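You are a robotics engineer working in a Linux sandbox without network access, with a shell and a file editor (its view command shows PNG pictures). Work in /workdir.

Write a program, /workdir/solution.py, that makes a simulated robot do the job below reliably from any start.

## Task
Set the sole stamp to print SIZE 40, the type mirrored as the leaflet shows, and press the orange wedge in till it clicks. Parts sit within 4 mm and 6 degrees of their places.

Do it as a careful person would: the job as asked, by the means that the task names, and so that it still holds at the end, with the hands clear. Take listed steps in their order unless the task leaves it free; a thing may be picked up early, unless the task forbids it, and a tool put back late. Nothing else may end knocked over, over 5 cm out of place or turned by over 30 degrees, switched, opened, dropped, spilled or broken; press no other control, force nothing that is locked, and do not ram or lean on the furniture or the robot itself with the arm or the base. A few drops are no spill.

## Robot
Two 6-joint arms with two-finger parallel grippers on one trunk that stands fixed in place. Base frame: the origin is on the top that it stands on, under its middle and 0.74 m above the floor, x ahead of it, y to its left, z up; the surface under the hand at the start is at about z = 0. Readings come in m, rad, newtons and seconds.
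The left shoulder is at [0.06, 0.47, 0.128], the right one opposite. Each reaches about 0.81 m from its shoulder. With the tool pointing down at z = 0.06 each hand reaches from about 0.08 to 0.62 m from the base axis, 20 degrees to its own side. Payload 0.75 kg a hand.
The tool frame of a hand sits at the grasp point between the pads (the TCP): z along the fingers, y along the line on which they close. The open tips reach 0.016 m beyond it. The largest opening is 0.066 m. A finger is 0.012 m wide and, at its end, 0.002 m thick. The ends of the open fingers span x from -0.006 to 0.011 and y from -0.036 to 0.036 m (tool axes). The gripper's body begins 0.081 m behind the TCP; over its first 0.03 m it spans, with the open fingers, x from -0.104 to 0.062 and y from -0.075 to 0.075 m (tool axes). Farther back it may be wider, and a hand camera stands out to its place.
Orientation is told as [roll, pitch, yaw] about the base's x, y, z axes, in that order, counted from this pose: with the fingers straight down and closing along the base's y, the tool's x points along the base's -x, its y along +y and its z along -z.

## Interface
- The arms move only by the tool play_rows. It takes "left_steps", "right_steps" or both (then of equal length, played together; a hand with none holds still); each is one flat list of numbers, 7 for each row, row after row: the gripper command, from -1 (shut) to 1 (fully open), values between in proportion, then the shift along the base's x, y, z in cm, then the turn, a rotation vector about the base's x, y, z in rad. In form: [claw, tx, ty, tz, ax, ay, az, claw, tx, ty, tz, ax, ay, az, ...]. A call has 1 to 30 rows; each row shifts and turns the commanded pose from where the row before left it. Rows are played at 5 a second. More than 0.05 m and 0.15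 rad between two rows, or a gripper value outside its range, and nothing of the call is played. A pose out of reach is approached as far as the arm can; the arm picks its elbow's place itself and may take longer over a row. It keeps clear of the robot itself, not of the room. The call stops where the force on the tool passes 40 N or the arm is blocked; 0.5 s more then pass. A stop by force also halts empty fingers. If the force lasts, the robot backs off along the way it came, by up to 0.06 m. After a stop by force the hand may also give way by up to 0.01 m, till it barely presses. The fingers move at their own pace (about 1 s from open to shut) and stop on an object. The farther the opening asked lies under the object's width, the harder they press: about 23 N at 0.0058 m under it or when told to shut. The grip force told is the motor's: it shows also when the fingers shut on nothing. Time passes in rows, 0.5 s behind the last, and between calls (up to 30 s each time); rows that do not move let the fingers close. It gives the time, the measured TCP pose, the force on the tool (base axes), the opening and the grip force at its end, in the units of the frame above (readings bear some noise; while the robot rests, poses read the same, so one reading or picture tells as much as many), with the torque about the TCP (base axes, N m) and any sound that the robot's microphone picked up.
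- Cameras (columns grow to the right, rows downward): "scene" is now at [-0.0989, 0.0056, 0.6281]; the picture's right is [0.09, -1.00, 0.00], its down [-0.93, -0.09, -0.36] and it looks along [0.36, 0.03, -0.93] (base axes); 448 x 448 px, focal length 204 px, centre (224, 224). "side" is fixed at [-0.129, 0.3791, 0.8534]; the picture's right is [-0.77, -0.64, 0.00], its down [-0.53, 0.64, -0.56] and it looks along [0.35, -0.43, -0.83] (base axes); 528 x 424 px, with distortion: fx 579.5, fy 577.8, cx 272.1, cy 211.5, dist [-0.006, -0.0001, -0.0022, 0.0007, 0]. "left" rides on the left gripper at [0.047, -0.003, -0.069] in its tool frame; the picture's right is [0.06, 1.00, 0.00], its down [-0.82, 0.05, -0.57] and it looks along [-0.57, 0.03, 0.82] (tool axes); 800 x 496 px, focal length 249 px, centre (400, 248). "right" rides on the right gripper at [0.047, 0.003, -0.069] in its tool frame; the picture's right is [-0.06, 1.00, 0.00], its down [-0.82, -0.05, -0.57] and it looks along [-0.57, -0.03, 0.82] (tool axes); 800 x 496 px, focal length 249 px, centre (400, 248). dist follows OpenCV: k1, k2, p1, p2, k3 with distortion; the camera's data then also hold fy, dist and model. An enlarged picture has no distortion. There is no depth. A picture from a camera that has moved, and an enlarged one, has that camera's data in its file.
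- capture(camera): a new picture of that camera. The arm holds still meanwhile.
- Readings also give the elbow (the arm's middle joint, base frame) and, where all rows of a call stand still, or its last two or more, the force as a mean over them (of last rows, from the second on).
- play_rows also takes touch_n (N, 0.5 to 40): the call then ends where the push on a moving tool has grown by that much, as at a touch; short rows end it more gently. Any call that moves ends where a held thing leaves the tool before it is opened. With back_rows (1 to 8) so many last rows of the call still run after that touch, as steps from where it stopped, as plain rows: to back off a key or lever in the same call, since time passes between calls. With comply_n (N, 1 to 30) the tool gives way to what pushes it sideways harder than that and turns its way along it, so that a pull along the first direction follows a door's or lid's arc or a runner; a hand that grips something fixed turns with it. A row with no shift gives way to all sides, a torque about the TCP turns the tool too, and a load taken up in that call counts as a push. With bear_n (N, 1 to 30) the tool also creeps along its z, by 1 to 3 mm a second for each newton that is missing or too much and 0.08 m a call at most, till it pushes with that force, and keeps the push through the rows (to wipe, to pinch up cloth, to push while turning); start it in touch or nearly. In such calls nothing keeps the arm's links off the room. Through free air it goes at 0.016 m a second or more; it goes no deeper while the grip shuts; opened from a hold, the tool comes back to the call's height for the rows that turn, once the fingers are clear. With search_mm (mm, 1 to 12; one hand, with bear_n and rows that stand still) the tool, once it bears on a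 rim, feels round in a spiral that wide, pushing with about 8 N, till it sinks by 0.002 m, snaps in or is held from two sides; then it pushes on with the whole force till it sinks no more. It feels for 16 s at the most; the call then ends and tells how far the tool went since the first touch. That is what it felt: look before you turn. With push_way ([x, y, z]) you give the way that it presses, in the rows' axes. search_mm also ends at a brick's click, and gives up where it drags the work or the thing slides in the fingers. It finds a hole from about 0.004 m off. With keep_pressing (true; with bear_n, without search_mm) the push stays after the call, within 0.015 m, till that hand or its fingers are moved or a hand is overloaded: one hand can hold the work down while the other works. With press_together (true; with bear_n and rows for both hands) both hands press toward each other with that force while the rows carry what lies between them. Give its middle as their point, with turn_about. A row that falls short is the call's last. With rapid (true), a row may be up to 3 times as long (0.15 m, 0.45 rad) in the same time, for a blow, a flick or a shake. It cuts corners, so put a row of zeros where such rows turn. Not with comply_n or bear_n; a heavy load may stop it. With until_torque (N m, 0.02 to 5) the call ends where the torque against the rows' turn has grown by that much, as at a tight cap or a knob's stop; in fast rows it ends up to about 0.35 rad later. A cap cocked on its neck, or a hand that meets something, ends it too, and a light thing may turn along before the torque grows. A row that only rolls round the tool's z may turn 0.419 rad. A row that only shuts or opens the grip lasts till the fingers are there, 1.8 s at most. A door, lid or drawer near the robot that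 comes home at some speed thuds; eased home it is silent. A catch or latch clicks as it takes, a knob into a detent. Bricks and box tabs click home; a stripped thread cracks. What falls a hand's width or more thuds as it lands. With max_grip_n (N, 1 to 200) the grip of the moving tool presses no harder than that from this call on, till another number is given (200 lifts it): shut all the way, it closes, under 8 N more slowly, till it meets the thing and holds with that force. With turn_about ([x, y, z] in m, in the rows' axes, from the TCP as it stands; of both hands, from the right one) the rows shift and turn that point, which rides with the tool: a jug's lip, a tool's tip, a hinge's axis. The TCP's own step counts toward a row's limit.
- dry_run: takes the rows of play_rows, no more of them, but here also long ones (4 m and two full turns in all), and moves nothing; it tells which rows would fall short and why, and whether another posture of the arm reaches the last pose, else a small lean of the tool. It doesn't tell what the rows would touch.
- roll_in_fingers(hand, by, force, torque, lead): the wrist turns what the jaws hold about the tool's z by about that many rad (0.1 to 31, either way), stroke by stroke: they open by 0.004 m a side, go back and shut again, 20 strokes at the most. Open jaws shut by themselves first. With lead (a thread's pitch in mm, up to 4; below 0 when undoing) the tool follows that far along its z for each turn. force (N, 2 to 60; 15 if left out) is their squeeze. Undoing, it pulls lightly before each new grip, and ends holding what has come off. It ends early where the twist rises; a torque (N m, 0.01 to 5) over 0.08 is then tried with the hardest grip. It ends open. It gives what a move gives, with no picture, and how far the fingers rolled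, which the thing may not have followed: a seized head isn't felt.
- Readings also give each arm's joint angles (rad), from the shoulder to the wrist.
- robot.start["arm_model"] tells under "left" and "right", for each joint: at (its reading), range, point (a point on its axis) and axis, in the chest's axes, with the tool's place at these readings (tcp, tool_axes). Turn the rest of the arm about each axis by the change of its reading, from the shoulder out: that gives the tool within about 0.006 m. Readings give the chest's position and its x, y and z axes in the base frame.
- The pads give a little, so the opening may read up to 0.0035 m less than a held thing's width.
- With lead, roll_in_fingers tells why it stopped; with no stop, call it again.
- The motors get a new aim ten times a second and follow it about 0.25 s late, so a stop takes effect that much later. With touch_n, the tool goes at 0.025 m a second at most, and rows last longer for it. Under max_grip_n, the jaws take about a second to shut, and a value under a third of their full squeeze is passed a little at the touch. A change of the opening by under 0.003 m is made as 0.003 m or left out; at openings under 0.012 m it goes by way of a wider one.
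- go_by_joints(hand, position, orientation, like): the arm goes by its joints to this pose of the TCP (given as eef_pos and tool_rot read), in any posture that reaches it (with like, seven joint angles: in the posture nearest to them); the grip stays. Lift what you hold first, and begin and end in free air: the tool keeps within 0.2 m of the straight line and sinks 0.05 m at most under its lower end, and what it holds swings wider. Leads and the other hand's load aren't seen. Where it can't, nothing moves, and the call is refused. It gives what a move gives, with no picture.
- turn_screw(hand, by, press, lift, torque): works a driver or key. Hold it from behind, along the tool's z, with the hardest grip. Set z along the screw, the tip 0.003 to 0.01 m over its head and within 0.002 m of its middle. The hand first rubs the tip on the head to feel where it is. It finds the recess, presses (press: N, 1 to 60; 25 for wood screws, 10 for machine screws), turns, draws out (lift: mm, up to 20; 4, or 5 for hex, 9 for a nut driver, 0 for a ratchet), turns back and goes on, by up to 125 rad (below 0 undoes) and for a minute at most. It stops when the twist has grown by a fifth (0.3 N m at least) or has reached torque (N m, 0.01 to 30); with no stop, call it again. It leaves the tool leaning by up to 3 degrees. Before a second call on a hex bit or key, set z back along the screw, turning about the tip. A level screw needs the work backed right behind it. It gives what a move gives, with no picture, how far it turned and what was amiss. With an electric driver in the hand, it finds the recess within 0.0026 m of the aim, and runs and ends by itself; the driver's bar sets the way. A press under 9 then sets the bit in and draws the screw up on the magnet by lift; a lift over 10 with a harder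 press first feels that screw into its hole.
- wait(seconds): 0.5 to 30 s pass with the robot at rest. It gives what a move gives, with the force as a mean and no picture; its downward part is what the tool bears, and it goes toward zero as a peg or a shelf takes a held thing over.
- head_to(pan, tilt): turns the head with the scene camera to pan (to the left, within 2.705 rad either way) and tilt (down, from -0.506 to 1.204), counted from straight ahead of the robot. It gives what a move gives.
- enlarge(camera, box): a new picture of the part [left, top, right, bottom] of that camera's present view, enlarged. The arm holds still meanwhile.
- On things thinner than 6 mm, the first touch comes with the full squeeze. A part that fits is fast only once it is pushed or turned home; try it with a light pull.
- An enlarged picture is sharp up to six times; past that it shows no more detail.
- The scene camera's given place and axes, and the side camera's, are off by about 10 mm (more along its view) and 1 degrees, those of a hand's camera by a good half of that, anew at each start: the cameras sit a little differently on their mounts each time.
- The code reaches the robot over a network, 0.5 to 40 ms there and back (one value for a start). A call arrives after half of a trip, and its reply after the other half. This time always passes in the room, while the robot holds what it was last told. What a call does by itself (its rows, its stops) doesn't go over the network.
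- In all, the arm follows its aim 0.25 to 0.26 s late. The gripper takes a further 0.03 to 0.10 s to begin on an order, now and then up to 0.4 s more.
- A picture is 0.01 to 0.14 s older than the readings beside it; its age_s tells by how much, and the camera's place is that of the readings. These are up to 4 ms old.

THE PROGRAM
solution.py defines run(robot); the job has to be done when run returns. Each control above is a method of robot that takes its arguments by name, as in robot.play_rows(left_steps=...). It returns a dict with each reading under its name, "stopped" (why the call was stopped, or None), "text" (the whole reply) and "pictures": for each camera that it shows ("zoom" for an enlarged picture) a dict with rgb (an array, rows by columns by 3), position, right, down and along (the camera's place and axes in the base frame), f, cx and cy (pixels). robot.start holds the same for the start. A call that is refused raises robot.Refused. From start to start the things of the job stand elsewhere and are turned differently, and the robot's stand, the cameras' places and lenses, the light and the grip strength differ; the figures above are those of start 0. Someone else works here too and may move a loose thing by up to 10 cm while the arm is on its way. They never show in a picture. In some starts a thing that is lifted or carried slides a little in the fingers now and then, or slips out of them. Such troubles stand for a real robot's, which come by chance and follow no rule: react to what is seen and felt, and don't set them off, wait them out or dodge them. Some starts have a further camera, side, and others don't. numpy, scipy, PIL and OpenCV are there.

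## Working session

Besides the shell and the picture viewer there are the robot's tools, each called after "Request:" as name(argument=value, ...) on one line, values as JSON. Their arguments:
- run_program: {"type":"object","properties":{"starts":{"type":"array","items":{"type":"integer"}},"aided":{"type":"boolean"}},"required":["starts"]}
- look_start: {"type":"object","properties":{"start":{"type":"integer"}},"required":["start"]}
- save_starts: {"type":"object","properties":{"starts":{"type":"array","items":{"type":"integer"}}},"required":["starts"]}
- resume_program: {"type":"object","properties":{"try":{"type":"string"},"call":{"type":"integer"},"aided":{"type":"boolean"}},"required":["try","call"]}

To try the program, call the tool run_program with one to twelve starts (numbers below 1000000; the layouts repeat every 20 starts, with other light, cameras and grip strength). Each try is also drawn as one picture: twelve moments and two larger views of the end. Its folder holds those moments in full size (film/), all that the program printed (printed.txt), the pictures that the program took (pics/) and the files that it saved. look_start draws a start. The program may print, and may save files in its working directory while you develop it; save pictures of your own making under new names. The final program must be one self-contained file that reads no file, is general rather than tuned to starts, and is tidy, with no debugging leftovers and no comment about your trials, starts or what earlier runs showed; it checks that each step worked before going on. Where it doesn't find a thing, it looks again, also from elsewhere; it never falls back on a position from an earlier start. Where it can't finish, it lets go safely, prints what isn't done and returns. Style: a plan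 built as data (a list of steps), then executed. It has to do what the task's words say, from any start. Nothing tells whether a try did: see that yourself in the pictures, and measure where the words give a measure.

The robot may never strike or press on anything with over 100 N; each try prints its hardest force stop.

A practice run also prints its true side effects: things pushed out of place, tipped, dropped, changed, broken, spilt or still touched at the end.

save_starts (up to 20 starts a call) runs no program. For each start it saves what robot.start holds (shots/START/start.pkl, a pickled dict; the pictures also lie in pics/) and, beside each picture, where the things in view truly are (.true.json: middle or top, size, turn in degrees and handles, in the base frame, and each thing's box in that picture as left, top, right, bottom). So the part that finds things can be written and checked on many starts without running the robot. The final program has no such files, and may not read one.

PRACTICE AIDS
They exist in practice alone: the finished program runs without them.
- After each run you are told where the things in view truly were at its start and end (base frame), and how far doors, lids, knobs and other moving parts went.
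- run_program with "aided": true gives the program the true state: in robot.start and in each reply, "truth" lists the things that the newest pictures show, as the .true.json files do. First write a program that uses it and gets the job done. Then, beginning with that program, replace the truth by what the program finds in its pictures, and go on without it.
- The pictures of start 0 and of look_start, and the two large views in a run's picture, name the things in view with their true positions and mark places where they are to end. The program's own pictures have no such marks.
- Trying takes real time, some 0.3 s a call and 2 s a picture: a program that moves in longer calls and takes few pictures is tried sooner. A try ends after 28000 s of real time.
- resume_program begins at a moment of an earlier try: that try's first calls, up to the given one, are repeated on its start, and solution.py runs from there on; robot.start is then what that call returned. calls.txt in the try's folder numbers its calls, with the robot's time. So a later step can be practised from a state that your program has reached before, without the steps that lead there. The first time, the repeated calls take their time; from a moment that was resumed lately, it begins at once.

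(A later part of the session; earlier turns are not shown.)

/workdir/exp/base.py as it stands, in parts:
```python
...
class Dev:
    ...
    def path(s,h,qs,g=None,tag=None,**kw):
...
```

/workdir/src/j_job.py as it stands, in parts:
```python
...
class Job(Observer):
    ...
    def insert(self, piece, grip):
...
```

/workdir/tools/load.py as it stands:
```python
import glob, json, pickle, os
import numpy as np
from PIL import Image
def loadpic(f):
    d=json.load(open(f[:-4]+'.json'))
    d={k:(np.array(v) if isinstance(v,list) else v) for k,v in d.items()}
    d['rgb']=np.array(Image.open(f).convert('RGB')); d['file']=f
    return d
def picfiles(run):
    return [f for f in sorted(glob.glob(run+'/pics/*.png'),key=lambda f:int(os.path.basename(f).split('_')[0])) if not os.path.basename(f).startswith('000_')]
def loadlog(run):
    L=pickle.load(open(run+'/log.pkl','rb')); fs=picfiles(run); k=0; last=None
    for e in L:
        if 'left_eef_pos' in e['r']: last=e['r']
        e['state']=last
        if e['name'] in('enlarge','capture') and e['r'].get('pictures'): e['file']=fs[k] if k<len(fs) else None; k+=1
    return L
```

```bash
cd /workdir; sed -n '19,400p' runs/009_start6/trace.txt | cut -c1-200
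```

```text
[39] errors [-10.8  -2.8  -9.    6.8   6.8  17.7  11.8  -2.6   2.3  -7.3   2.6   2.6  -2.9   8.9]
[39] errors [-8.3  0.7  0.6  9.5  0.5 -4.9]
[39] holder [306.7   5.3  26. ] up[0 0 1] lean0.0 hd84.0
[46]   survey R [ 380.1 -222.    20.1] up[0 0 1] lean1.0 hd-90.6 R:z+1=0.85 R:y+1=0.49 R:y-1=0.49 True
[46]   survey Z [ 227.6 -149.     5.2] up[1 0 0] lean0.7 hd-107.3 Z:x+1=0.73 E:x-1=0.44 S:x+1=0.38 True
[46]   survey S [ 422.6 -256.3   19.9] up[0 0 1] lean0.8 hd34.3 S:z+1=0.85 E:z+1=0.42 Z:y+1=0.42 True
[46]   survey E [ 405.4 -302.2   20.2] up[0 0 1] lean0.7 hd147.0 E:z+1=0.79 L:z+1=0.59 3:x-1=0.38 True
[46]   survey L [ 307.6 -221.4   20.3] up[0 0 1] lean0.9 hd-90.1 L:z+1=0.83 L:z-1=0.45 L:z-1=0.45 True
[46]   survey I [ 343.9 -165.7   20.7] up[0 0 1] lean0.9 hd86.4 I:z+1=0.78 I:z+1=0.77 I:y+1=0.42 True
[46]   survey 3 [310.  272.8  19.3] up[0 0 1] lean0.9 hd-90.6 3:z+1=0.91 3:z+1=0.61 3:z-1=0.47 True
[46]   survey 4 [360.9 333.3  10.3] up[1 0 0] lean1.1 hd121.1 4:x+1=0.93 4:x-1=0.93 4:x+1=0.92 True
[46]   survey 0 [422.1 212.4  20.1] up[0 0 1] lean1.1 hd141.0 0:z+1=0.89 0:y+1=0.47 0:z-1=0.38 True
[46]   survey 7 [381.5 218.4  20.4] up[0 0 1] lean1.2 hd-90.1 7:z+1=0.85 7:y+1=0.53 7:y-1=0.53 True
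[46]   survey wedge [274.2 203.5  15.1] up[-1  0  0] lean0.5 hd145.7 wedge:x-1=0.94 wedge:x+1=0.62 wedge:z+1=0.45 True
[46]   survey spacer [373.4 354.   11.3] up[0 0 1] lean0.3 hd100.2 spacer:z+1=0.94 spacer:y-1=0.90 spacer:y+1=0.78 False
[46] PLAN 0 left slot pitch 1 tip [0. 0. 3.] open 36 cost 0.2
[48] examined 0 [422.4 212.   20.2] up[0 0 1] lean0.3 hd141.7 0:z+1=0.77 0:z-1=-0.09 S:z-1=-0.11 moved [ 0.3 -0.4  0.1 -6.4 20.4 10.4] 
[49]   settled [-1.   0.3 -0.5 -2.3 -2.5 -0.5]
[50]   contact glide miss [ 0.2 -0.2 -0.2 -2.2  0.   0.6] F [ 0.6 -0.6  2.9]
[50]   settled [ 0.2 -0.2 -0.2 -2.2  0.   0.6]
[51]   gap 21.2 asked 0 force 30.0
[55]   load [-0.7  0.  -0.8 -6.  -0.3 -5.7] gap 21.2
[55]   holder moved [ 0.5  0.2 -0.7  3.7 -0.2  2.1]
[56]   settled [-0.8 -2.3  0.5 -6.7  6.6  0.3]
[57]   load [-0.  -0.   0.1  0.3  0.6  1.4] gap 21.2
[57]   holder moved [ 0.1 -0.1  0.2 -0.7  2.8 -0.3]
[58]   settled [-1.  -0.1 -0.9  4.2  1.7 -1. ]
[59]   contact glide miss [ 0.3 -0.7  0.   1.9 -3.2 -0.6] F [-0.9  0.6  1.4]
[59]   settled [ 0.3 -0.7  0.   1.9 -3.2 -0.6]
[60]   contact glide miss [ 0.5  2.   0.8 13.1 -2.  -2.8] F [-7.3 17.4  0. ]
[61]   gap 32.0 asked 32 force 0.1
[63]   holder moved [-0.2  0.6 -0.6 -8.7  1.9  0.3]
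[63] examined 0 [301.4 -45.7  26. ] up[0 0 1] lean1.4 hd-96.1 0:z+1=0.81 S:z+1=-0.05 Z:z-1=-0.23 moved [-0.3  1.7  0.7 20.6  1.4 -1.9] inholder [1.1 0.3 0.8] up[0 0 1] lean1.7 hd179.9
[63] PLAN 4 left down [368.  276.   17.5] up[1 0 0] lean0.0 hd121.1 pitch 1 tip [-0.5  0.   1. ] open 36 cost 0.0
[66] TROUBLE the 4 is not where it was
[69]   survey R [ 380.1 -222.    20.1] up[0 0 1] lean1.0 hd-90.6 R:z+1=0.85 R:y+1=0.49 R:y-1=0.49 True
[69]   survey Z [ 227.6 -149.     5.2] up[1 0 0] lean0.7 hd-107.3 Z:x+1=0.73 E:x-1=0.44 S:x+1=0.38 True
[69]   survey S [ 422.6 -256.3   19.9] up[0 0 1] lean0.8 hd34.3 S:z+1=0.85 E:z+1=0.42 Z:y+1=0.42 True
[69]   survey E [ 405.4 -302.2   20.2] up[0 0 1] lean0.7 hd147.0 E:z+1=0.79 L:z+1=0.59 3:x-1=0.38 True
[69]   survey L [ 307.6 -221.4   20.3] up[0 0 1] lean0.9 hd-90.1 L:z+1=0.83 L:z-1=0.45 L:z-1=0.45 True
[69]   survey I [ 343.9 -165.7   20.7] up[0 0 1] lean0.9 hd86.4 I:z+1=0.78 I:z+1=0.77 I:y+1=0.42 True
[69]   survey 3 [310.  272.8  19.3] up[0 0 1] lean0.9 hd-90.6 3:z+1=0.91 3:z+1=0.61 3:z-1=0.47 True
[69]   survey 0 [301.4 -45.7  26. ] up[0 0 1] lean1.4 hd-96.1 0:z+1=0.81 S:z+1=-0.05 Z:z-1=-0.23 True
[69]   survey 7 [382.4 217.8  17.7] up[0 0 1] lean1.3 hd-89.7 7:z+1=0.85 7:y+1=0.53 7:y-1=0.53 True
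[69]   survey wedge [274.2 203.5  15.1] up[-1  0  0] lean0.5 hd145.7 wedge:x-1=0.94 wedge:x+1=0.62 wedge:z+1=0.45 True
[69]   survey spacer [373.4 354.   11.3] up[0 0 1] lean0.3 hd100.2 spacer:z+1=0.94 spacer:y-1=0.90 spacer:y+1=0.78 False
[69]   survey 4 [360.9 333.4  10.2] up[1 0 0] lean1.0 hd124.7 4:x+1=0.92 4:x-1=0.92 4:x-1=0.91 True
[69] PLAN 4 left down [368.  276.   17.5] up[1 0 0] lean0.0 hd124.6 pitch 1 tip [-0.5  0.   1. ] open 36 cost 0.0
[71] TROUBLE the 4 is not where it was
[75]   survey R [ 380.1 -222.    20.1] up[0 0 1] lean1.0 hd-90.6 R:z+1=0.85 R:y+1=0.49 R:y-1=0.49 True
[75]   survey Z [ 227.6 -149.     5.2] up[1 0 0] lean0.7 hd-107.3 Z:x+1=0.73 E:x-1=0.44 S:x+1=0.38 True
[75]   survey S [ 422.6 -256.3   19.9] up[0 0 1] lean0.8 hd34.3 S:z+1=0.85 E:z+1=0.42 Z:y+1=0.42 True
[75]   survey E [ 405.4 -302.2   20.2] up[0 0 1] lean0.7 hd147.0 E:z+1=0.79 L:z+1=0.59 3:x-1=0.38 True
[75]   survey L [ 307.6 -221.4   20.3] up[0 0 1] lean0.9 hd-90.1 L:z+1=0.83 L:z-1=0.45 L:z-1=0.45 True
[75]   survey I [ 343.9 -165.7   20.7] up[0 0 1] lean0.9 hd86.4 I:z+1=0.78 I:z+1=0.77 I:y+1=0.42 True
[75]   survey 3 [310.  272.8  19.3] up[0 0 1] lean0.9 hd-90.6 3:z+1=0.91 3:z+1=0.61 3:z-1=0.47 True
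[75]   survey 0 [301.4 -45.7  26. ] up[0 0 1] lean1.4 hd-96.1 0:z+1=0.81 S:z+1=-0.05 Z:z-1=-0.23 True
[75]   survey 7 [382.4 217.8  17.7] up[0 0 1] lean1.3 hd-89.7 7:z+1=0.85 7:y+1=0.53 7:y-1=0.53 True
[75]   survey wedge [274.2 203.5  15.1] up[-1  0  0] lean0.5 hd145.7 wedge:x-1=0.94 wedge:x+1=0.62 wedge:z+1=0.45 True
[75]   survey spacer [373.4 354.   11.3] up[0 0 1] lean0.3 hd100.2 spacer:z+1=0.94 spacer:y-1=0.90 spacer:y+1=0.78 False
[75]   survey 4 [360.9 333.4  10.2] up[-1  0  0] lean0.9 hd-55.3 4:x-1=0.91 4:x+1=0.91 4:x-1=0.91 True
[75] PLAN 4 left down [368.  276.   17.5] up[-1  0  0] lean0.0 hd-55.3 pitch 1 tip [0.5 0.  1. ] open 36 cost 0.0
[77] examined 4 [362.3 333.9   8.9] up[1 0 0] lean1.3 hd100.5 4:x+1=0.68 4:x-1=0.68 3:x+1=0.67 moved [    1.4     0.6    -1.4  -507.1 -3096.     51. ] 
[77] PLAN 4 left down [368.  276.   17.5] up[1 0 0] lean0.0 hd100.5 pitch 1 tip [-0.5  0.   1. ] open 36 cost 0.0
[80] examined 4 [363.  333.1   9.9] up[-1  0  0] lean0.4 hd133.3 4:x-1=0.38 4:x-1=0.37 S:x+1=0.21 moved [    0.7    -0.8     1.1  -485.8 -3090.7    25.7] 
[80] PLAN 4 left down [368.  276.   17.5] up[-1  0  0] lean0.0 hd133.3 pitch 0 tip [0.5 0.  1. ] open 36 cost 0.0
[83] examined 4 [362.4 334.3   8.9] up[-1  0  0] lean1.3 hd-89.9 4:x-1=0.67 3:x+1=0.58 3:x-1=0.58 moved [ -0.6   1.2  -1.  -27.1  -4.8   9.5] 
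[85]   settled [ 0.5 -0.9  0.3  3.5  1.4  1.7]
[86]   contact glide miss [-2.1 -0.  -0.6  0.3  5.4  0.2] F [ 0.6 -0.8  2.1]
[87]   settled [-1.1 -0.4  0.6  2.1  5.3  2. ]
[88]   gap 21.2 asked 0 force 29.5
[91]   load [   1.1    0.1   -1.9  -11.1 -151.4  -12.9] gap 21.2
[92]   settled [-1.2 -0.2 -1.8  1.9  5.   5.1]
[93]   contact glide miss [-0.4 -0.7  4.8 -4.6 -0.3  1.3] F [-2.5 -0.3 12.5]
[94]   gap 36.4 asked 36 force 0.0
[95] PLAN 4 left down [368. 276.  21.] up[0 0 1] lean0.0 hd80.9 pitch 38 tip [0. 0. 1.] open 36 cost 0.0
[97] examined 4 [368.6 274.9  16.6] up[-1  0  0] lean0.5 hd25.7 4:x-1=0.87 3:x+1=0.81 3:x-1=0.81 moved [  1.1  -0.4  -0.9   3.7  -7.5 -20.5] 
[99]   settled [ 0.1  0.1  0.4 -3.4 -1.9 -3. ]
[100]   contact glide miss [ 0.1 -0.   0.9 -0.7 -7.8 -2.7] F [1.2 1.3 3.6]
[100]   settled [ 0.1 -0.   0.9 -0.7 -7.8 -2.7]
[101]   gap 21.2 asked 0 force 29.8
[105]   load [  1.1  -0.   -3.1  -0.9 -16.7  -4.9] gap 21.2
[106]   settled [-1.6 -0.  -0.6 -8.4  2.8  2.4]
[107]   contact glide miss [-0.6 -1.8  1.5 -8.1  4.5  3.1] F [-5.   5.3  4.8]
[108]   gap 36.4 asked 36 force 0.0
[109] inspect 4
[112] examined 4 [368.5 272.3  20.2] up[0 0 1] lean0.4 hd80.5 4:z+1=0.71 4:z+1=0.11 3:z+1=-0.09 moved [ 1.1 -1.9 -0.8  7.4 -1.5 -6.8] 
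[112] PLAN 4 left slot pitch 0 tip [0. 0. 3.] open 36 cost 0.0
[115] examined 4 [368.3 273.3  20.4] up[0 0 1] lean0.6 hd80.6 4:z+1=0.83 4:z-1=0.10 4:z-1=0.10 moved [ -0.2   1.    0.2 -13.8   8.7   1.5] 
[117]   settled [ 0.1  0.9 -0.1  4.  -2.5  2.2]
[118]   contact glide miss [-1.1  1.1 -0.4  3.7  3.2  2.7] F [ 0.3 -0.1  2.2]
[119]   settled [ 0.7  0.5 -0.1  2.6 -3.9 -3.4]
[120]   gap 21.2 asked 0 force 30.2
[123]   load [  0.1   0.    1.7  -3.9 -27.9  -5.3] gap 21.2
[123]   holder moved [0.4 0.1 0.6 1.6 0.9 0.8]
[124]   settled [-0.6 -0.4  0.8  0.5  2.4  5.4]
[125]   load [-0.   0.  -0.  -0.3 -2.4  0.1] gap 21.2
[125]   holder moved [-0.2 -1.7  0.2  8.6 -0.6 -0. ]
[126]   settled [ 0.6  0.4 -0.1 -0.9 -0.4  2.1]
[127]   contact glide miss [-0.1 -0.6  0.5 -5.7  0.8  0.5] F [ 1.  -0.5  2.5]
[127]   settled [-0.1 -0.6  0.5 -5.7  0.8  0.5]
[128]   contact glide miss [1.  2.6 0.7 1.4 0.5 2.7] F [-5.4 15.2 -1. ]
[129]   gap 32.0 asked 32 force 0.1
[131]   holder moved [-0.   0.4  0.2 -1.8 -0.7 -0.8]
[131] examined 4 [303.8 -30.4  26.5] up[0 0 1] lean0.5 hd84.2 4:z+1=0.70 4:z+1=-0.28 3:z-1=-0.41 moved [  0.1   0.4   0.9  -9.6 -12.2   1.2] inholder [ 0.8 -0.2  0.6] up[0 0 1] lean0.8 hd0.1
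[131] inspect spacer
[134] examined spacer [374.8 353.8  11.3] up[0 0 1] lean0.3 hd99.1 spacer:z+1=0.91 spacer:y-1=0.76 spacer:y+1=0.65 moved [  0.6  -0.7  -0.3   3.6 -13.3 -11. ] 
[134] PLAN spacer left slot pitch 0 tip [3.  0.  4.5] open 36 cost 0.6
[137] examined spacer [374.2 354.8  11.1] up[0 0 1] lean0.7 hd98.9 spacer:z+1=0.92 spacer:y-1=0.54 spacer:z-1=0.47 moved [ -0.6   1.   -0.2 -10.7  -8.   -3.3] 
[140]   settled [-0.2  0.7 -0.1  2.7  0.8  0.2]
[141]   contact glide miss [-0.6  0.1 -0.4 -0.9 -2.3  1.5] F [ 0.9 -0.5  3.4]
[141]   settled [-0.6  0.1 -0.4 -0.9 -2.3  1.5]
[142]   gap 20.9 asked 0 force 29.5
[145]   load [  0.8   0.1  -0.8 -13.   -7.   -3.8] gap 20.9
[145]   holder moved [-0.1 -0.2  0.  -0.4  1.2  0.5]
[146]   settled [-0.4  0.4 -1.2  0.8  3.9  4.3]
[147]   load [ 0.1 -0.  -0.3 -0.9 -7.4  0.1] gap 20.9
[147]   holder moved [ 0.5 -0.1 -0.2  0.4  0.7  2. ]
[147]   settled [-1.   0.5 -0.7  7.8  3.4  2.3]
[148]   contact glide miss [-0.  -0.4 -0.2  2.6  0.4 -1.3] F [ 0.5 -2.8  3.7]
[148]   settled [-0.  -0.4 -0.2  2.6  0.4 -1.3]
[149]   contact glide miss [ 0.7  2.1  1.2 10.6 -1.9 -0.1] F [-6.  14.5 -1. ]
[150]   gap 32.0 asked 32 force 0.1
[152]   holder moved [-0.5 -0.1  0.2  2.6 -1.2 -0.8]
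[152] examined spacer [305.  -15.9  24.6] up[0 0 1] lean0.5 hd84.4 spacer:z+1=0.99 spacer:y-1=0.66 spacer:y+1=0.62 moved [-0.5  0.9  0.4  2.7  1.9  2.4] inholder [ 1.2  0.  -1.3] up[0 0 1] lean0.2 hd0
[152] PLAN E right slot pitch 1 tip [1. 0. 3.] open 36 cost 0.2
[157] examined E [ 404.6 -301.2   19.1] up[0 0 1] lean1.2 hd147.3 E:z+1=0.80 L:z+1=0.22 E:z+1=0.15 moved [ -0.8   1.1  -1.1   7.4 -11.3   5.7] 
[159]   settled [-0.6 -0.  -0.9  2.4  0.4  3.1]
[160]   contact glide miss [ 0.9  0.   0.6  2.8 -2.3 -4.1] F [ 0.3 -0.1  3.1]
[160]   settled [ 0.9  0.   0.6  2.8 -2.3 -4.1]
[161]   gap 21.2 asked 0 force 29.8
[164]   load [ 0.4  0.2 -0.8 -8.2  9.7  4.7] gap 21.2
[164]   holder moved [ 0.5  0.4 -0.3 -3.  -1.  -5.2]
[165]   settled [ 0.4  0.2  0.6  0.5 -0.7 -0.5]
[166]   load [  0.5  -0.1  -1.    2.5 -17.4  -0.5] gap 21.2
[166]   holder moved [-0.1 -0.1 -0.  -2.3 -0.7 -0. ]
[166]   settled [ 0.5 -0.3  1.6 19.9 -4.3  0. ]
[167]   contact glide miss [-0.1 -0.4 -0.9  1.1  0.3 -4.1] F [-3.4 -8.8  0.3]
[167]   settled [-0.1 -0.4 -0.9  1.1  0.3 -4.1]
[168]   contact glide miss [ 0.1  3.  -0.7 11.7 -5.7 -2.3] F [ 7.5 15.8 -1.4]
[169]   gap 32.0 asked 32 force 0.1
[171]   holder moved [-0.1  0.1  0.1  0.2 -2.6  0.1]
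[171] examined E [306.3  -2.6  24.5] up[0 0 1] lean1.9 hd84.1 E:z+1=0.82 L:z+1=0.25 E:z+1=0.01 moved [-0.5  1.4 -1.2 32.8 -6.7  4.2] inholder [ 2.2  0.5 -1.2] up[0 0 1] lean1.9 hd0.2
[171] PLAN Z right down [ 224. -144.   13.] up[0 0 1] lean0.0 hd3.3 pitch 44 tip [3. 0. 5.] open 36 cost 2.7
[173] examined Z [ 229.4 -148.     5. ] up[1 0 0] lean6.9 hd-178.3 Z:x+1=0.73 E:x-1=0.56 E:x+1=0.55 moved [   1.8    1.1   -0.2   -7.5 -116.3   -8.3] 
[173] PLAN Z right down [ 224. -144.   13.] up[0 0 1] lean0.0 hd3.7 pitch 53 tip [3. 0. 5.] open 36 cost 3.8
[176] examined Z [ 229.8 -148.6    7.7] up[1 0 0] lean1.3 hd161.6 Z:x+1=0.58 S:x+1=0.01 3:x+1=-0.07 moved [  0.4  -0.6   2.7 -10.1  98.6  -6.9] 
[178]   settled [ 0.3  0.6  0.5 -2.5  1.9  2. ]
[179]   contact glide miss [ 0.7 -0.1 -0.1  1.4 -2.2 -1.4] F [1.2 1.2 3.5]
[179]   settled [ 0.7 -0.1 -0.1  1.4 -2.2 -1.4]
[180]   gap 21.2 asked 0 force 30.2
[183]   load [-1.7  0.1  0.2  2.9  2.6 -1.3] gap 21.2
[184]   settled [-0.3  0.4 -0.2 -5.6  2.3  0.3]
[185]   contact glide miss [ 0.1  0.2  0.1 -0.6  2.7  0.3] F [0.7 1.9 3.2]
[186]   gap 36.0 asked 36 force 0.0
[187] PLAN Z right slot pitch 0 tip [0. 0. 3.] open 36 cost 0.0
[189] examined Z [ 224.8 -143.8   11.1] up[0 0 1] lean0.4 hd3.6 Z:z+1=0.72 S:z+1=-0.05 Z:z-1=-0.11 moved [ 0.7 -0.  -1.9 -3.9  5.  -2.2] 
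[190]   settled [-0.3 -0.6 -1.2 -4.4 -3.3 -0.9]
[191]   contact glide miss [-0.1  0.4  0.4 -6.5 -3.6 -1.1] F [-0.1  0.9  2.3]
[191]   settled [-0.1  0.4  0.4 -6.5 -3.6 -1.1]
[192]   gap 21.2 asked 0 force 30.1
[195]   load [-0.8  0.1 -0.6  3.   4.6  6.8] gap 21.2
[195]   holder moved [ 0.3 -0.1 -0.3 -2.2  0.4  0.7]
[196]   settled [  1.4  -0.5   0.7  -0.3 -10.6  -0. ]
[197]   load [ 0.  -0.  -0.   1.7  0.1  1.9] gap 21.2
[197]   holder moved [-0.   0.2  0.2  0.4  0.6 -0.2]
[198]   settled [-0.1 -0.4  0.2 -2.1 -2.7  1.4]
[199]   contact glide miss [-0.1 -0.1  0.4  2.2  0.9 -1.9] F [-1.5 -1.3  1.7]
[199]   settled [-0.1 -0.1  0.4  2.2  0.9 -1.9]
[200]   contact glide miss [ 0.3  2.9 -0.9 11.1 -1.9 -0.2] F [ 7.  16.6 -3.2]
[201]   gap 32.0 asked 32 force 0.1
[203]   holder moved [-0.1  0.1  0.3 -0.3 -0.5 -0.1]
[203] examined Z [308.6  13.2  25. ] up[0 0 1] lean1.8 hd83.2 Z:z+1=0.82 S:z+1=-0.21 E:z+1=-0.24 moved [  0.1   1.6  -0.5  30.6 -11.9 -13.3] inholder [ 2.5 -0.1 -0.9] up[0 0 1] lean1.9 hd-0.7
[203] PLAN I right slot pitch 1 tip [2. 0. 3.] open 36 cost 0.7
[205] examined I [ 344.4 -164.9   18.9] up[0 0 1] lean0.4 hd87.0 I:z+1=0.75 7:z+1=0.04 7:z+1=-0.02 moved [ 0.5  0.8 -1.8  5.  14.8 11.3] 
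[206]   settled [ 0.2 -0.4 -0.5  3.  -0.9 -2.4]
[207]   contact glide miss [-0.4  0.1  0.2  1.   3.1 -2.7] F [ 0.6 -0.5  3.1]
[207]   settled [-0.4  0.1  0.2  1.   3.1 -2.7]
[208]   gap 20.9 asked 0 force 30.1
[211]   load [ 0.1 -0.1 -2.   6.  -0.8  0.7] gap 20.9
[211]   holder moved [ 0.1 -0.3 -0.7 -1.2 -0.4  1.3]
[212]   settled [ 0.3 -1.  -1.  -6.   1.3 -1.2]
[213]   load [ 0.1  0.1 -0.3 -3.  -5.7 -4.7] gap 20.9
[213]   holder moved [-0.1  0.2  0.   0.2  1.9 -0.4]
[217]   settled [-0.4  1.   1.   4.6 -0.6  1.9]
[218]   contact glide miss [-0.   0.4 -0.2  7.3 -3.9  2.5] F [1.4 2.9 3.5]
[218]   settled [-0.   0.4 -0.2  7.3 -3.9  2.5]
[219]   contact glide miss [ 0.4  2.1 -0.1  9.2 -6.2 -0.8] F [ 7.8 17.4 -1.7]
[220]   gap 32.0 asked 32 force 0.1
[222]   holder moved [-0.2  0.3 -0.   1.1 -0.3  0. ]
[222] examined I [309.2  25.9  24.9] up[0 0 1] lean0.9 hd83.8 I:z+1=0.83 7:z+1=-0.03 7:z+1=-0.04 moved [-0.4  1.3 -0.3 18.8 -5.1 -3.3] inholder [ 1.1  0.4 -0.3] up[0 0 1] lean1.1 hd-0.2
[222] PLAN S right slot pitch 1 tip [-1.  0.  3.] open 36 cost 0.6
[224] examined S [ 422.1 -256.    20.5] up[0 0 1] lean0.1 hd33.5 S:z+1=0.79 E:z+1=0.04 E:z+1=0.03 moved [-0.  -0.9  0.   5.9  7.   0. ] 
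[225]   settled [ 0.2  0.7 -0.5  1.  -7.5  4.2]
[226]   contact glide miss [ 0.8 -0.6 -0.7  1.6  0.2 -3. ] F [0.7 0.7 3.4]
[226]   settled [ 0.8 -0.6 -0.7  1.6  0.2 -3. ]
[227]   gap 21.2 asked 0 force 30.4
[231]   load [-0.1  0.1  0.  -2.1 13.2 10.3] gap 21.2
[231]   holder moved [-0.1 -0.2  0.3 -3.  -0.6 -1.6]
[232]   settled [ 1.5 -0.2 -1.4  1.2  6.5 -5.2]
[233]   load [-0.  -0.   0.1  4.1 -2.5  2.7] gap 21.2
[233]   holder moved [ 0.3 -0.3 -0.2 -1.8 -1.2 -0.4]
[236]   settled [-0.7 -0.1 -2.3 -1.9  2.1 -0.5]
[237]   contact glide miss [ 0.1  0.2  2.2 -0.2 -2.1 -0.7] F [-0.4  0.4  2.2]
[238]   settled [ 0.1 -0.2 -0.5 -2.2 -1.9 -0.8]
[239]   contact glide miss [-0.3  2.1 -0.1  4.8 -3.5  1. ] F [ 7.8 19.2 -2. ]
[240]   gap 32.0 asked 32 force 0.1
[242]   holder moved [-0.3  0.6  0.3 -0.3  1.   0.3]
[242] examined S [310.7  38.1  25.3] up[0 0 1] lean0.4 hd-96.7 S:z+1=0.75 E:z+1=0.00 S:z-1=-0.01 moved [-0.6  0.4  0.2  6.8  6.7 -9.7] inholder [-0.2  0.2 -0.1] up[0 0 1] lean0.5 hd179.4
[242] PLAN wedge left down [284. 192.  25.] up[0 0 1] lean0.0 hd2.9 pitch 38 tip [0.  0.  5.5] open 36 cost 1.1
[246] examined wedge [274.8 201.7  15.2] up[-1  0  0] lean1.4 hd-167.9 wedge:x-1=0.94 wedge:x+1=0.31 moved [  0.6  -1.7   0.1 -10.2  15.8  -3.2] 
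[248]   settled [ 0.1 -0.2  0.8  0.1  2.3 -4.3]
[249]   contact glide miss [-0.8  0.7  0.2 -0.1  3.6 -6.7] F [ 1.5 -0.4  3.4]
[249]   settled [-0.8  0.7  0.2 -0.1  3.6 -6.7]
[250]   gap 20.9 asked 0 force 30.6
[254]   load [  0.7  -0.   -0.9  -0.4 -62.7  -7.7] gap 20.9
[255]   settled [-0.6 -0.1 -1.9  3.8 -1.6 -5.2]
[256]   contact glide miss [ 1.1 -0.8  2.7  1.2 -9.1 -6.2] F [0.1 0.5 6.9]
[257]   gap 36.0 asked 36 force 0.1
[258] PLAN wedge left slot pitch 0 tip [0. 0. 7.] open 36 cost 0.0
[260] examined wedge [283.1 191.3  24.5] up[0 0 1] lean0.8 hd1.7 wedge:z+1=0.88 wedge:z-1=0.03 moved [ -1.9   0.   -0.5  -0.   13.6 -20.6] 
[261]   settled [-0.7  0.2 -1.2 -0.9 -1.1 -1.6]
[262]   contact glide miss [ 0.   0.  -0.1  0.6 -0.6 -0.4] F [-0.5 -0.9  2.7]
[262]   settled [ 0.   0.  -0.1  0.6 -0.6 -0.4]
[263]   gap 20.9 asked 0 force 29.8
[266]   load [-0.8  0.  -0.5 -1.7  5.3 -3.2] gap 20.9
[266]   holder moved [-0.3 -0.8  1.1  2.4 -1.3  6.9]
[267]   settled [-0.2  0.4  0.3 -5.8  0.8 -0.7]
[268]   load [  0.4  -0.   -0.6   2.1 -19.    1. ] gap 20.9
[268]   holder moved [ 0.5 -0.  -0.3  1.3 -0.2 -0.2]
[268]   settled [-0.8 -0.1  1.1 11.6 -3.1 -1.5]
[269]   contact glide miss [ 0.6  0.4  1.2  4.9 -1.1  0. ] F [ 0.2 -1.2  6.6]
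[270]   gap 32.0 asked 32 force 0.0
[272]   holder moved [ 0.2 -0.2  0.2  0.1  1.2 -0.3]
[272] examined wedge [313.2  56.1  33.4] up[0 0 1] lean0.4 hd84.4 wedge:z+1=0.95 wedge:z-1=0.06 moved [ 0.4  0.6  3.1  9.2 -1.7  1.9] inholder [ 2.9 -0.1  6.9] up[0 0 1] lean0.5 hd0.1
[274]   settled [-0.4 -0.4  1.  -3.7 -2.9  1.2]
[280]   gap 40.0 asked 40 force 0.0
[281]   holder moved [ 0.1  0.4 -0.2  1.1  2.  -1. ]
[281] examined wedge [313.3  56.2  32. ] up[0 0 1] lean0.7 hd84.0 wedge:z+1=0.97 wedge:z-1=-0.00 moved [ 0.1  0.1 -1.5  5.5  0.6 -5.5] inholder [ 2.6 -0.1  5.6] up[0 0 1] lean0.8 hd-0.1
```

View /workdir/runs/009_start6/film.png

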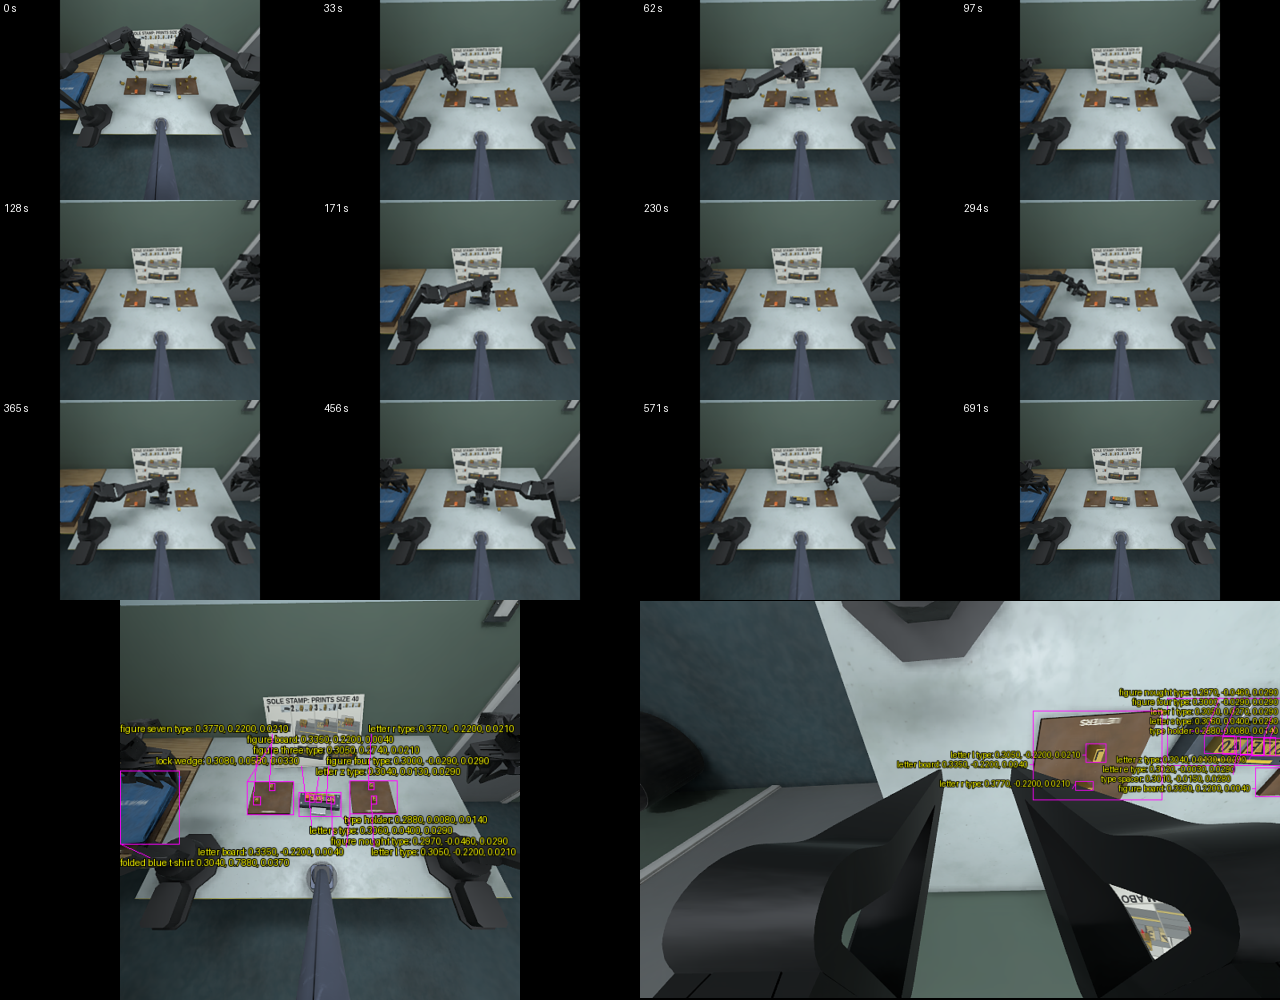

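```bash
cd /workdir
cat tools/dev.py; python3 - <<'EOF'
import sys; sys.path.insert(0,'/workdir/tools')
from load import *
for run in ('runs/009_start6','runs/009_start2'):
    L=loadlog(run); last=None
    for e in L:
        t=e['r'].get('text','')
        h=[l for l in t.split('\n') if 'heard' in l]
        if h: print(run,e['n'],h)
        tr=e['r'].get('truth')
        if tr and e['n']>len(L)-16:
            print(e['n'],e['name'],[ (x['name'],x.get('middle')) for x in tr if 'wedge' in x['name']])
print(L[-1]['r']['truth'][:2]); print(L[-8]['r']['text'])
EOF
```

```text
import sys,glob; sys.path.insert(0,'/workdir/tools')
from load import *
for _f in sorted(glob.glob('/workdir/src/*.py')): exec(compile(open(_f).read(),_f,'exec'))
np.set_printoptions(precision=2,suppress=True,linewidth=200)
def draw(shot,items,im=None,k=1):
    if im is None: im=cv2.resize(np.clip(shot.rgb,0,255).astype('u1'),None,fx=k,fy=k,interpolation=cv2.INTER_CUBIC)
    for model,T,*c in items:
        for l in model.lines(apply(np.linalg.inv(T),shot.eye)):
            u=(shot.project(apply(T,np.array(l[:2])))+0.5)*k-0.5
            if np.abs(u).max()<1e5: cv2.line(im,*[tuple((x*16).astype(int).tolist()) for x in u],c[0] if c else (255,0,0),1,cv2.LINE_AA,4)
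    return im
def grid(ims,cols,out='/tmp/a.png',size=None):
    if size: ims=[cv2.resize(i,size,interpolation=cv2.INTER_AREA) for i in ims]
    h=max(i.shape[0] for i in ims); w=max(i.shape[1] for i in ims); W=np.zeros((h*((len(ims)+cols-1)//cols),w*cols,3),'u1')
    for k,i in enumerate(ims): W[(k//cols)*h:(k//cols)*h+i.shape[0],(k%cols)*w:(k%cols)*w+i.shape[1]]=i
    Image.fromarray(W).save(out)
def label(im,t):
    im=np.ascontiguousarray(im); cv2.putText(im,t,(2,12),cv2.FONT_HERSHEY_SIMPLEX,0.42,(255,0,255),1,cv2.LINE_AA); return im
def true_holder(truth):
    th=[t for t in truth if t['name']=='type holder'][0]; Rh=rot(Z*th['yaw']*DEG)
    return pose(Rh,np.array(th['centre'])*[1,1,0]+Rh@[0,-0.015,0.026])
268 enlarge [('lock wedge', None)]
269 play_rows [('lock wedge', None)]
270 play_rows [('lock wedge', None)]
271 play_rows [('lock wedge', None)]
272 enlarge [('lock wedge', None)]
273 play_rows [('lock wedge', None)]
274 play_rows [('lock wedge', None)]
275 play_rows [('lock wedge', None)]
runs/009_start6 276 ['heard: snap']
276 play_rows [('lock wedge', None)]
277 play_rows [('lock wedge', None)]
278 play_rows [('lock wedge', None)]
279 play_rows [('lock wedge', None)]
280 play_rows [('lock wedge', None)]
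281 enlarge [('lock wedge', None)]
282 play_rows [('lock wedge', None)]
227 play_rows [('lock wedge', None)]
228 play_rows [('lock wedge', None)]
229 play_rows [('lock wedge', None)]
230 play_rows [('lock wedge', None)]
231 enlarge [('lock wedge', None)]
232 play_rows [('lock wedge', None)]
233 play_rows [('lock wedge', None)]
234 play_rows [('lock wedge', None)]
runs/009_start2 235 ['heard: snap']
235 play_rows [('lock wedge', None)]
236 play_rows [('lock wedge', None)]
237 play_rows [('lock wedge', None)]
238 play_rows [('lock wedge', None)]
239 play_rows [('lock wedge', None)]
240 enlarge [('lock wedge', None)]
241 play_rows [('lock wedge', None)]
[{'name': 'type holder', 'centre': [0.184, 0.0, 0.014], 'size': [0.17, 0.094, 0.028], 'yaw': 90.0, 'tilt': 0, 'foot_top_z': [0.0, 0.028]}, {'name': 'letter z type', 'centre': [0.199, 0.006, 0.029], 'size': [0.017, 0.022, 0.026], 'yaw': -90.0, 'tilt': 0, 'foot_top_z': [0.016, 0.042]}]
clock: 577.2
left_eef_pos: [0.202, 0.0631, 0.0669]
left_tool_rot: [0.064, -0.004, 1.658]
left_ft_force: [0.0, -2.0, 8.0]
left_mean force: [-0.03, -1.3, 8.28]
left_ft_torque: [-0.02, -0.1, 0.07]
left_finger_gap: 0.0
left_grip_force: 26.1
left_joint angles: [1.208, 0.358, 0.0, 1.632, 0.066, 1.173, 2.838]
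left_elbow: [0.117, 0.32, 0.388]
right_eef_pos: [0.2181, -0.4234, 0.2789]
right_tool_rot: [-0.002, -0.008, -0.008]
right_ft_force: [0.5, -0.1, -0.3]
right_mean force: [-0.39, 0.31, -0.12]
right_ft_torque: [-0.02, 0.03, -0.02]
right_finger_gap: 0.0322
right_grip_force: 0.1
right_joint angles: [0.293, -0.627, 0.0, 1.953, -0.005, 1.808, 0.298]
right_elbow: [-0.0619, -0.507, 0.4058]
left joints allow a turn about the tool's z of: [5.76, -0.175]
chest position: [0.0, -0.0, 0.1282]
chest axes: [[1.0, 0.0, 0.0001], [0.0, 1.0, 0.0], [-0.0001, 0.0, 1.0]]
head pan, tilt: [-0.002, 1.002]
```

```bash
cd /workdir && grep -v survey runs/009_start2/trace.txt | sed -n '18,400p' | grep -E 'PLAN|examined|TROUBLE|contact|inspect' | cut -c1-190 | head -70; ls runs/009_start2
```

```text
[45] PLAN 0 left slot pitch 1 tip [0. 0. 3.] open 36 cost 0.0
[47] examined 0 [304.1 251.3  20.7] up[0 0 1] lean0.4 hd37.9 0:z+1=0.79 S:z+1=-0.03 0:z-1=-0.06 moved [-0.  -0.3  0.2  4.2 12.1 14.5] 
[49]   contact glide miss [ 0.2 -1.   1.1 -4.1 -4.6 -2.3] F [ 0. -1.  3.]
[57]   contact glide miss [ 0.4 -0.2 -0.4  2.7  0.6  3.9] F [ 0.9 -1.8  2.8]
[58]   contact glide miss [ 0.2  2.6  1.  12.7  3.7  3.2] F [-4.3 18.5 -0.1]
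[61] examined 0 [203.4 -51.7  25.7] up[0 0 1] lean1.5 hd90.3 0:z+1=0.80 S:z+1=-0.03 E:z+1=-0.15 moved [-0.1  0.5  0.5 21.   5.3  8.2] inholder [1.2 0.  0.4] up[0 0 1] lean1.2 hd0.5
[61] PLAN 4 left slot pitch 1 tip [0. 0. 3.] open 36 cost 0.0
[64] examined 4 [253.2 309.1  19.8] up[0 0 1] lean0.9 hd-116.2 4:z+1=0.85 4:z+1=0.05 3:z-1=-0.13 moved [-0.2 -1.1 -0.  -5.2 -3.1  0.3] 
[66]   contact glide miss [-0.1 -0.8 -0.9 -0.8  2.9  7.3] F [ 0.8 -1.5  2.4]
[74]   contact glide miss [-0.2 -0.8  0.7 -2.4  0.9 -1.4] F [-0.2 -1.7  3.1]
[75]   contact glide miss [-0.2  2.7  0.2  9.4  1.2 -0.5] F [-3.7 16.8  0.8]
[78] examined 4 [203.3 -34.7  24.5] up[0 0 1] lean0.6 hd90.0 4:z+1=0.90 3:z-1=-0.19 3:z-1=-0.19 moved [ -0.3   0.4  -0.9 -13.7   6.2   2.6] inholder [ 1.3  0.2 -0.9] up[0 0 1] lean0.9 hd0.2
[78] PLAN spacer left slot pitch 2 tip [3.  0.  4.5] open 36 cost 0.6
[82] examined spacer [165.8 263.4  19. ] up[0 0 1] lean0.3 hd130.7 spacer:z+1=0.86 spacer:y-1=0.59 spacer:y+1=0.50 moved [  0.9  -0.8  -0.3 -30.7 -20.8 -31.6] 
[85]   contact glide miss [ 0.6 -0.3 -1.9  1.3 -1.2 -2.2] F [ 1.4 -0.3  2.9]
[95]   contact glide miss [-0.4 -1.2  0.1 -1.5  0.1  1.6] F [ 1.1 -2.6  3.6]
[96]   contact glide miss [-0.2  2.5  0.1  6.4  0.1  3.1] F [-3.6 13.7  0. ]
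[99] examined spacer [203.1 -20.1  23.6] up[0 0 1] lean0.5 hd89.9 spacer:z+1=0.99 spacer:y-1=0.64 spacer:y+1=0.61 moved [-0.5  0.6 -0.6 -0.3 -5.6  0.4] inholder [ 1.5  0.  -2.2] up[0 0 1] le
[99] PLAN E right slot pitch 1 tip [1. 0. 3.] open 36 cost 0.2
[104] TROUBLE the E is not where it was
[108] PLAN E right slot pitch 1 tip [1. 0. 3.] open 36 cost 0.2
[111] examined E [ 282.7 -250.1   19.3] up[0 0 1] lean0.5 hd-115.6 E:z+1=0.74 L:z+1=0.28 E:z+1=0.12 moved [-0.5 -0.1 -1.3 14.8 11.   2.1] 
[113]   contact glide miss [ 0.  -0.  -0.  -1.9  0.3 -0. ] F [-0.7  0.4  4. ]
[124]   contact glide miss [-0.1  1.   0.1  3.5  4.2 -3.4] F [0.  0.7 2. ]
[125]   contact glide miss [ 0.3  2.8 -0.2 14.5 -1.1 -2.9] F [ 2.3 13.3 -3.5]
[128] examined E [204.1  -7.2  24.9] up[0 0 1] lean1.7 hd89.7 E:z+1=0.80 L:z+1=0.04 S:z+1=0.02 moved [ 0.   1.1 -1.  27.4  7.6  2. ] inholder [ 2.2 -0.3 -1.2] up[0 0 1] lean1.4 hd-0.0
[128] PLAN Z right down [ 128. -276.   13.] up[0 0 1] lean0.0 hd145.6 pitch 38 tip [-3.  0.  5.] open 30 cost 6.1
[130] examined Z [ 135.3 -283.4    5.6] up[-1  0  0] lean2.7 hd-48.1 Z:x-1=0.78 E:x-1=0.61 E:x+1=0.61 moved [ -2.7   2.2   0.3 -35.4 -20.2 -14.2] 
[134]   contact glide miss [-0.6 -0.2 -0.2 -0.8 -0.8 -5. ] F [0.7 0.8 3.2]
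[141]   contact glide miss [0.6 1.  1.2 3.5 7.1 0. ] F [ 5.1 -1.7  6.6]
[143] PLAN Z right slot pitch 0 tip [0. 0. 3.] open 36 cost 0.0
[145] examined Z [ 126.9 -273.9   11.6] up[0 0 1] lean0.5 hd147.1 Z:z+1=0.79 E:z+1=0.02 S:z+1=-0.03 moved [-1.7  1.1 -1.4 -2.3 -8.9 27. ] 
[149]   contact glide miss [ 0.2  0.1 -0.6 -1.6  0.2 -0.7] F [-0.3  0.7  4. ]
[157]   contact glide miss [-0.6  0.4  0.9 -1.6  1.3 -1.4] F [1.2 0.4 1.4]
[158]   contact glide miss [-0.7  2.8 -1.1  4.4 -1.9  0.3] F [ 2.3 12.6 -0.7]
[161] examined Z [203.7   8.1  24.6] up[0 0 1] lean2.6 hd89.6 Z:z+1=0.71 E:z+1=-0.17 3:z+1=-0.24 moved [-0.6  1.1 -0.9 39.6  9.5 -0.5] inholder [ 1.9  0.4 -1.1] up[0 0 1] lean2.4 hd-0.1
[161] PLAN I right slot pitch 1 tip [2. 0. 3.] open 36 cost 0.4
[163] examined I [ 228.8 -147.5   18.8] up[0 0 1] lean0.3 hd108.2 I:z+1=0.78 7:z+1=0.04 7:z+1=-0.06 moved [ 0.2  1.3 -1.9  1.4 17.6  0.7] 
[165]   contact glide miss [ 0.2 -0.2  0.7  4.4 -1.5 -2.5] F [0.5 0.8 3.8]
[173]   contact glide miss [-0.   0.2  0.4 -1.1 -5.3 -1.2] F [-0.1  0.3  2.1]
[174]   contact glide miss [-0.4  2.3 -0.   5.1 -2.4  0.6] F [ 3.2 12.9 -0.7]
[177] examined I [204.3  20.8  25.8] up[0 0 1] lean0.4 hd89.9 I:z+1=0.70 7:z+1=0.05 7:z+1=0.04 moved [-0.1  0.4  0.7  3.  -2.5  4.7] inholder [0.8 0.1 0.4] up[0 0 1] lean0.3 hd0.2
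[177] PLAN S right slot pitch 1 tip [0. 0. 3.] open 36 cost 0.0
[179] examined S [ 171.7 -225.2   20.5] up[0 0 1] lean0.6 hd-1.4 S:z+1=0.66 0:z+1=-0.05 S:z-1=-0.07 moved [ -0.8   1.8   1.2  -4.2   8.4 -22.1] 
[183]   contact glide miss [-0.2  0.7  0.2  2.3  5.5  4.6] F [-1.2  1.7  3.3]
[191]   contact glide miss [-0.3  0.  -0.1 -2.9 -0.1  5. ] F [ 0.4 -0.5  1.1]
[192]   contact glide miss [-0.5  2.4 -0.2  3.  -3.3  1.7] F [ 2.8 15.2 -1.2]
[195] examined S [204.4  34.8  25.5] up[0 0 1] lean3.6 hd89.1 S:z+1=0.80 0:z+1=-0.19 R:z-1=-0.21 moved [  0.    1.1   0.4  52.5 -30.9 -11.6] inholder [1.4 0.  0.1] up[0 0 1] lean3.6 hd-0.6
[195] PLAN wedge left down [152. 108.  17.] up[0 0 1] lean0.0 hd110.3 pitch 52 tip [-3.  0.  9.] open 36 cost 5.6
[200] examined wedge [180.4 131.9  15.4] up[-1  0  0] lean0.6 hd-51.6 wedge:x-1=0.95 wedge:x+1=0.06 moved [ 2.   0.1  0.2 -8.1  5.6  5.6] 
[200] PLAN wedge left down [152. 108.  17.] up[0 0 1] lean0.0 hd140.8 pitch 46 tip [0.  0.  5.5] open 36 cost 2.1
[202] examined wedge [180.2 131.6  15.4] up[-1  0  0] lean0.5 hd-65.7 wedge:x-1=0.93 wedge:x+1=0.08 moved [-0.2 -0.3  0.1 -0.2  2.7 -0.3] 
[204]   contact glide miss [ 0.1 -0.6  0.1 -9.1  0.5  2.4] F [ 1.9 -1.4  3.6]
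[211]   contact glide miss [-0.3  1.  -0.4  9.   3.4 -2.5] F [-0.4  2.5  2.3]
[213] PLAN wedge left slot pitch 0 tip [0. 0. 7.] open 36 cost 0.0
[216] examined wedge [151.9 108.7  15.4] up[0 0 1] lean0.8 hd140.4 wedge:z+1=0.86 wedge:z-1=0.02 moved [  0.2  -0.3  -1.6   4.3 -12.5  -7.4] 
[218]   contact glide miss [-0.2 -0.6 -0.6 -2.6  4.1  2. ] F [ 0.7 -1.9  3.2]
[228]   contact glide miss [ 0.3  0.2  0.7 -0.7 -0.5 -8.6] F [-0.1 -2.2  5.2]
[231] examined wedge [203.8  52.3  32.3] up[0 0 1] lean0.3 hd89.7 wedge:z+1=0.97 wedge:z-1=0.02 moved [-0.2 -0.3  2.1 -3.9 -8.9 -4.3] inholder [ 2.8 -0.3  6. ] up[0 0 1] lean0.5 hd-0.2
[240] examined wedge [203.6  52.5  31.1] up[0 0 1] lean0.2 hd89.7 wedge:z+1=0.96 wedge:z-1=0.06 moved [-0.2  0.2 -1.3  0.3  8.1 -0. ] inholder [2.8 0.1 4.8] up[0 0 1] lean0.1 hd-0.1
calls.txt
film
film.png
log.pkl
pics
printed.txt
solution.py
state_045.pkl
state_061.pkl
state_078.pkl
state_099.pkl
state_108.pkl
state_128.pkl
state_143.pkl
state_161.pkl
state_177.pkl
state_195.pkl
state_200.pkl
state_213.pkl
state_231.pkl
state_233.pkl
trace.txt
```

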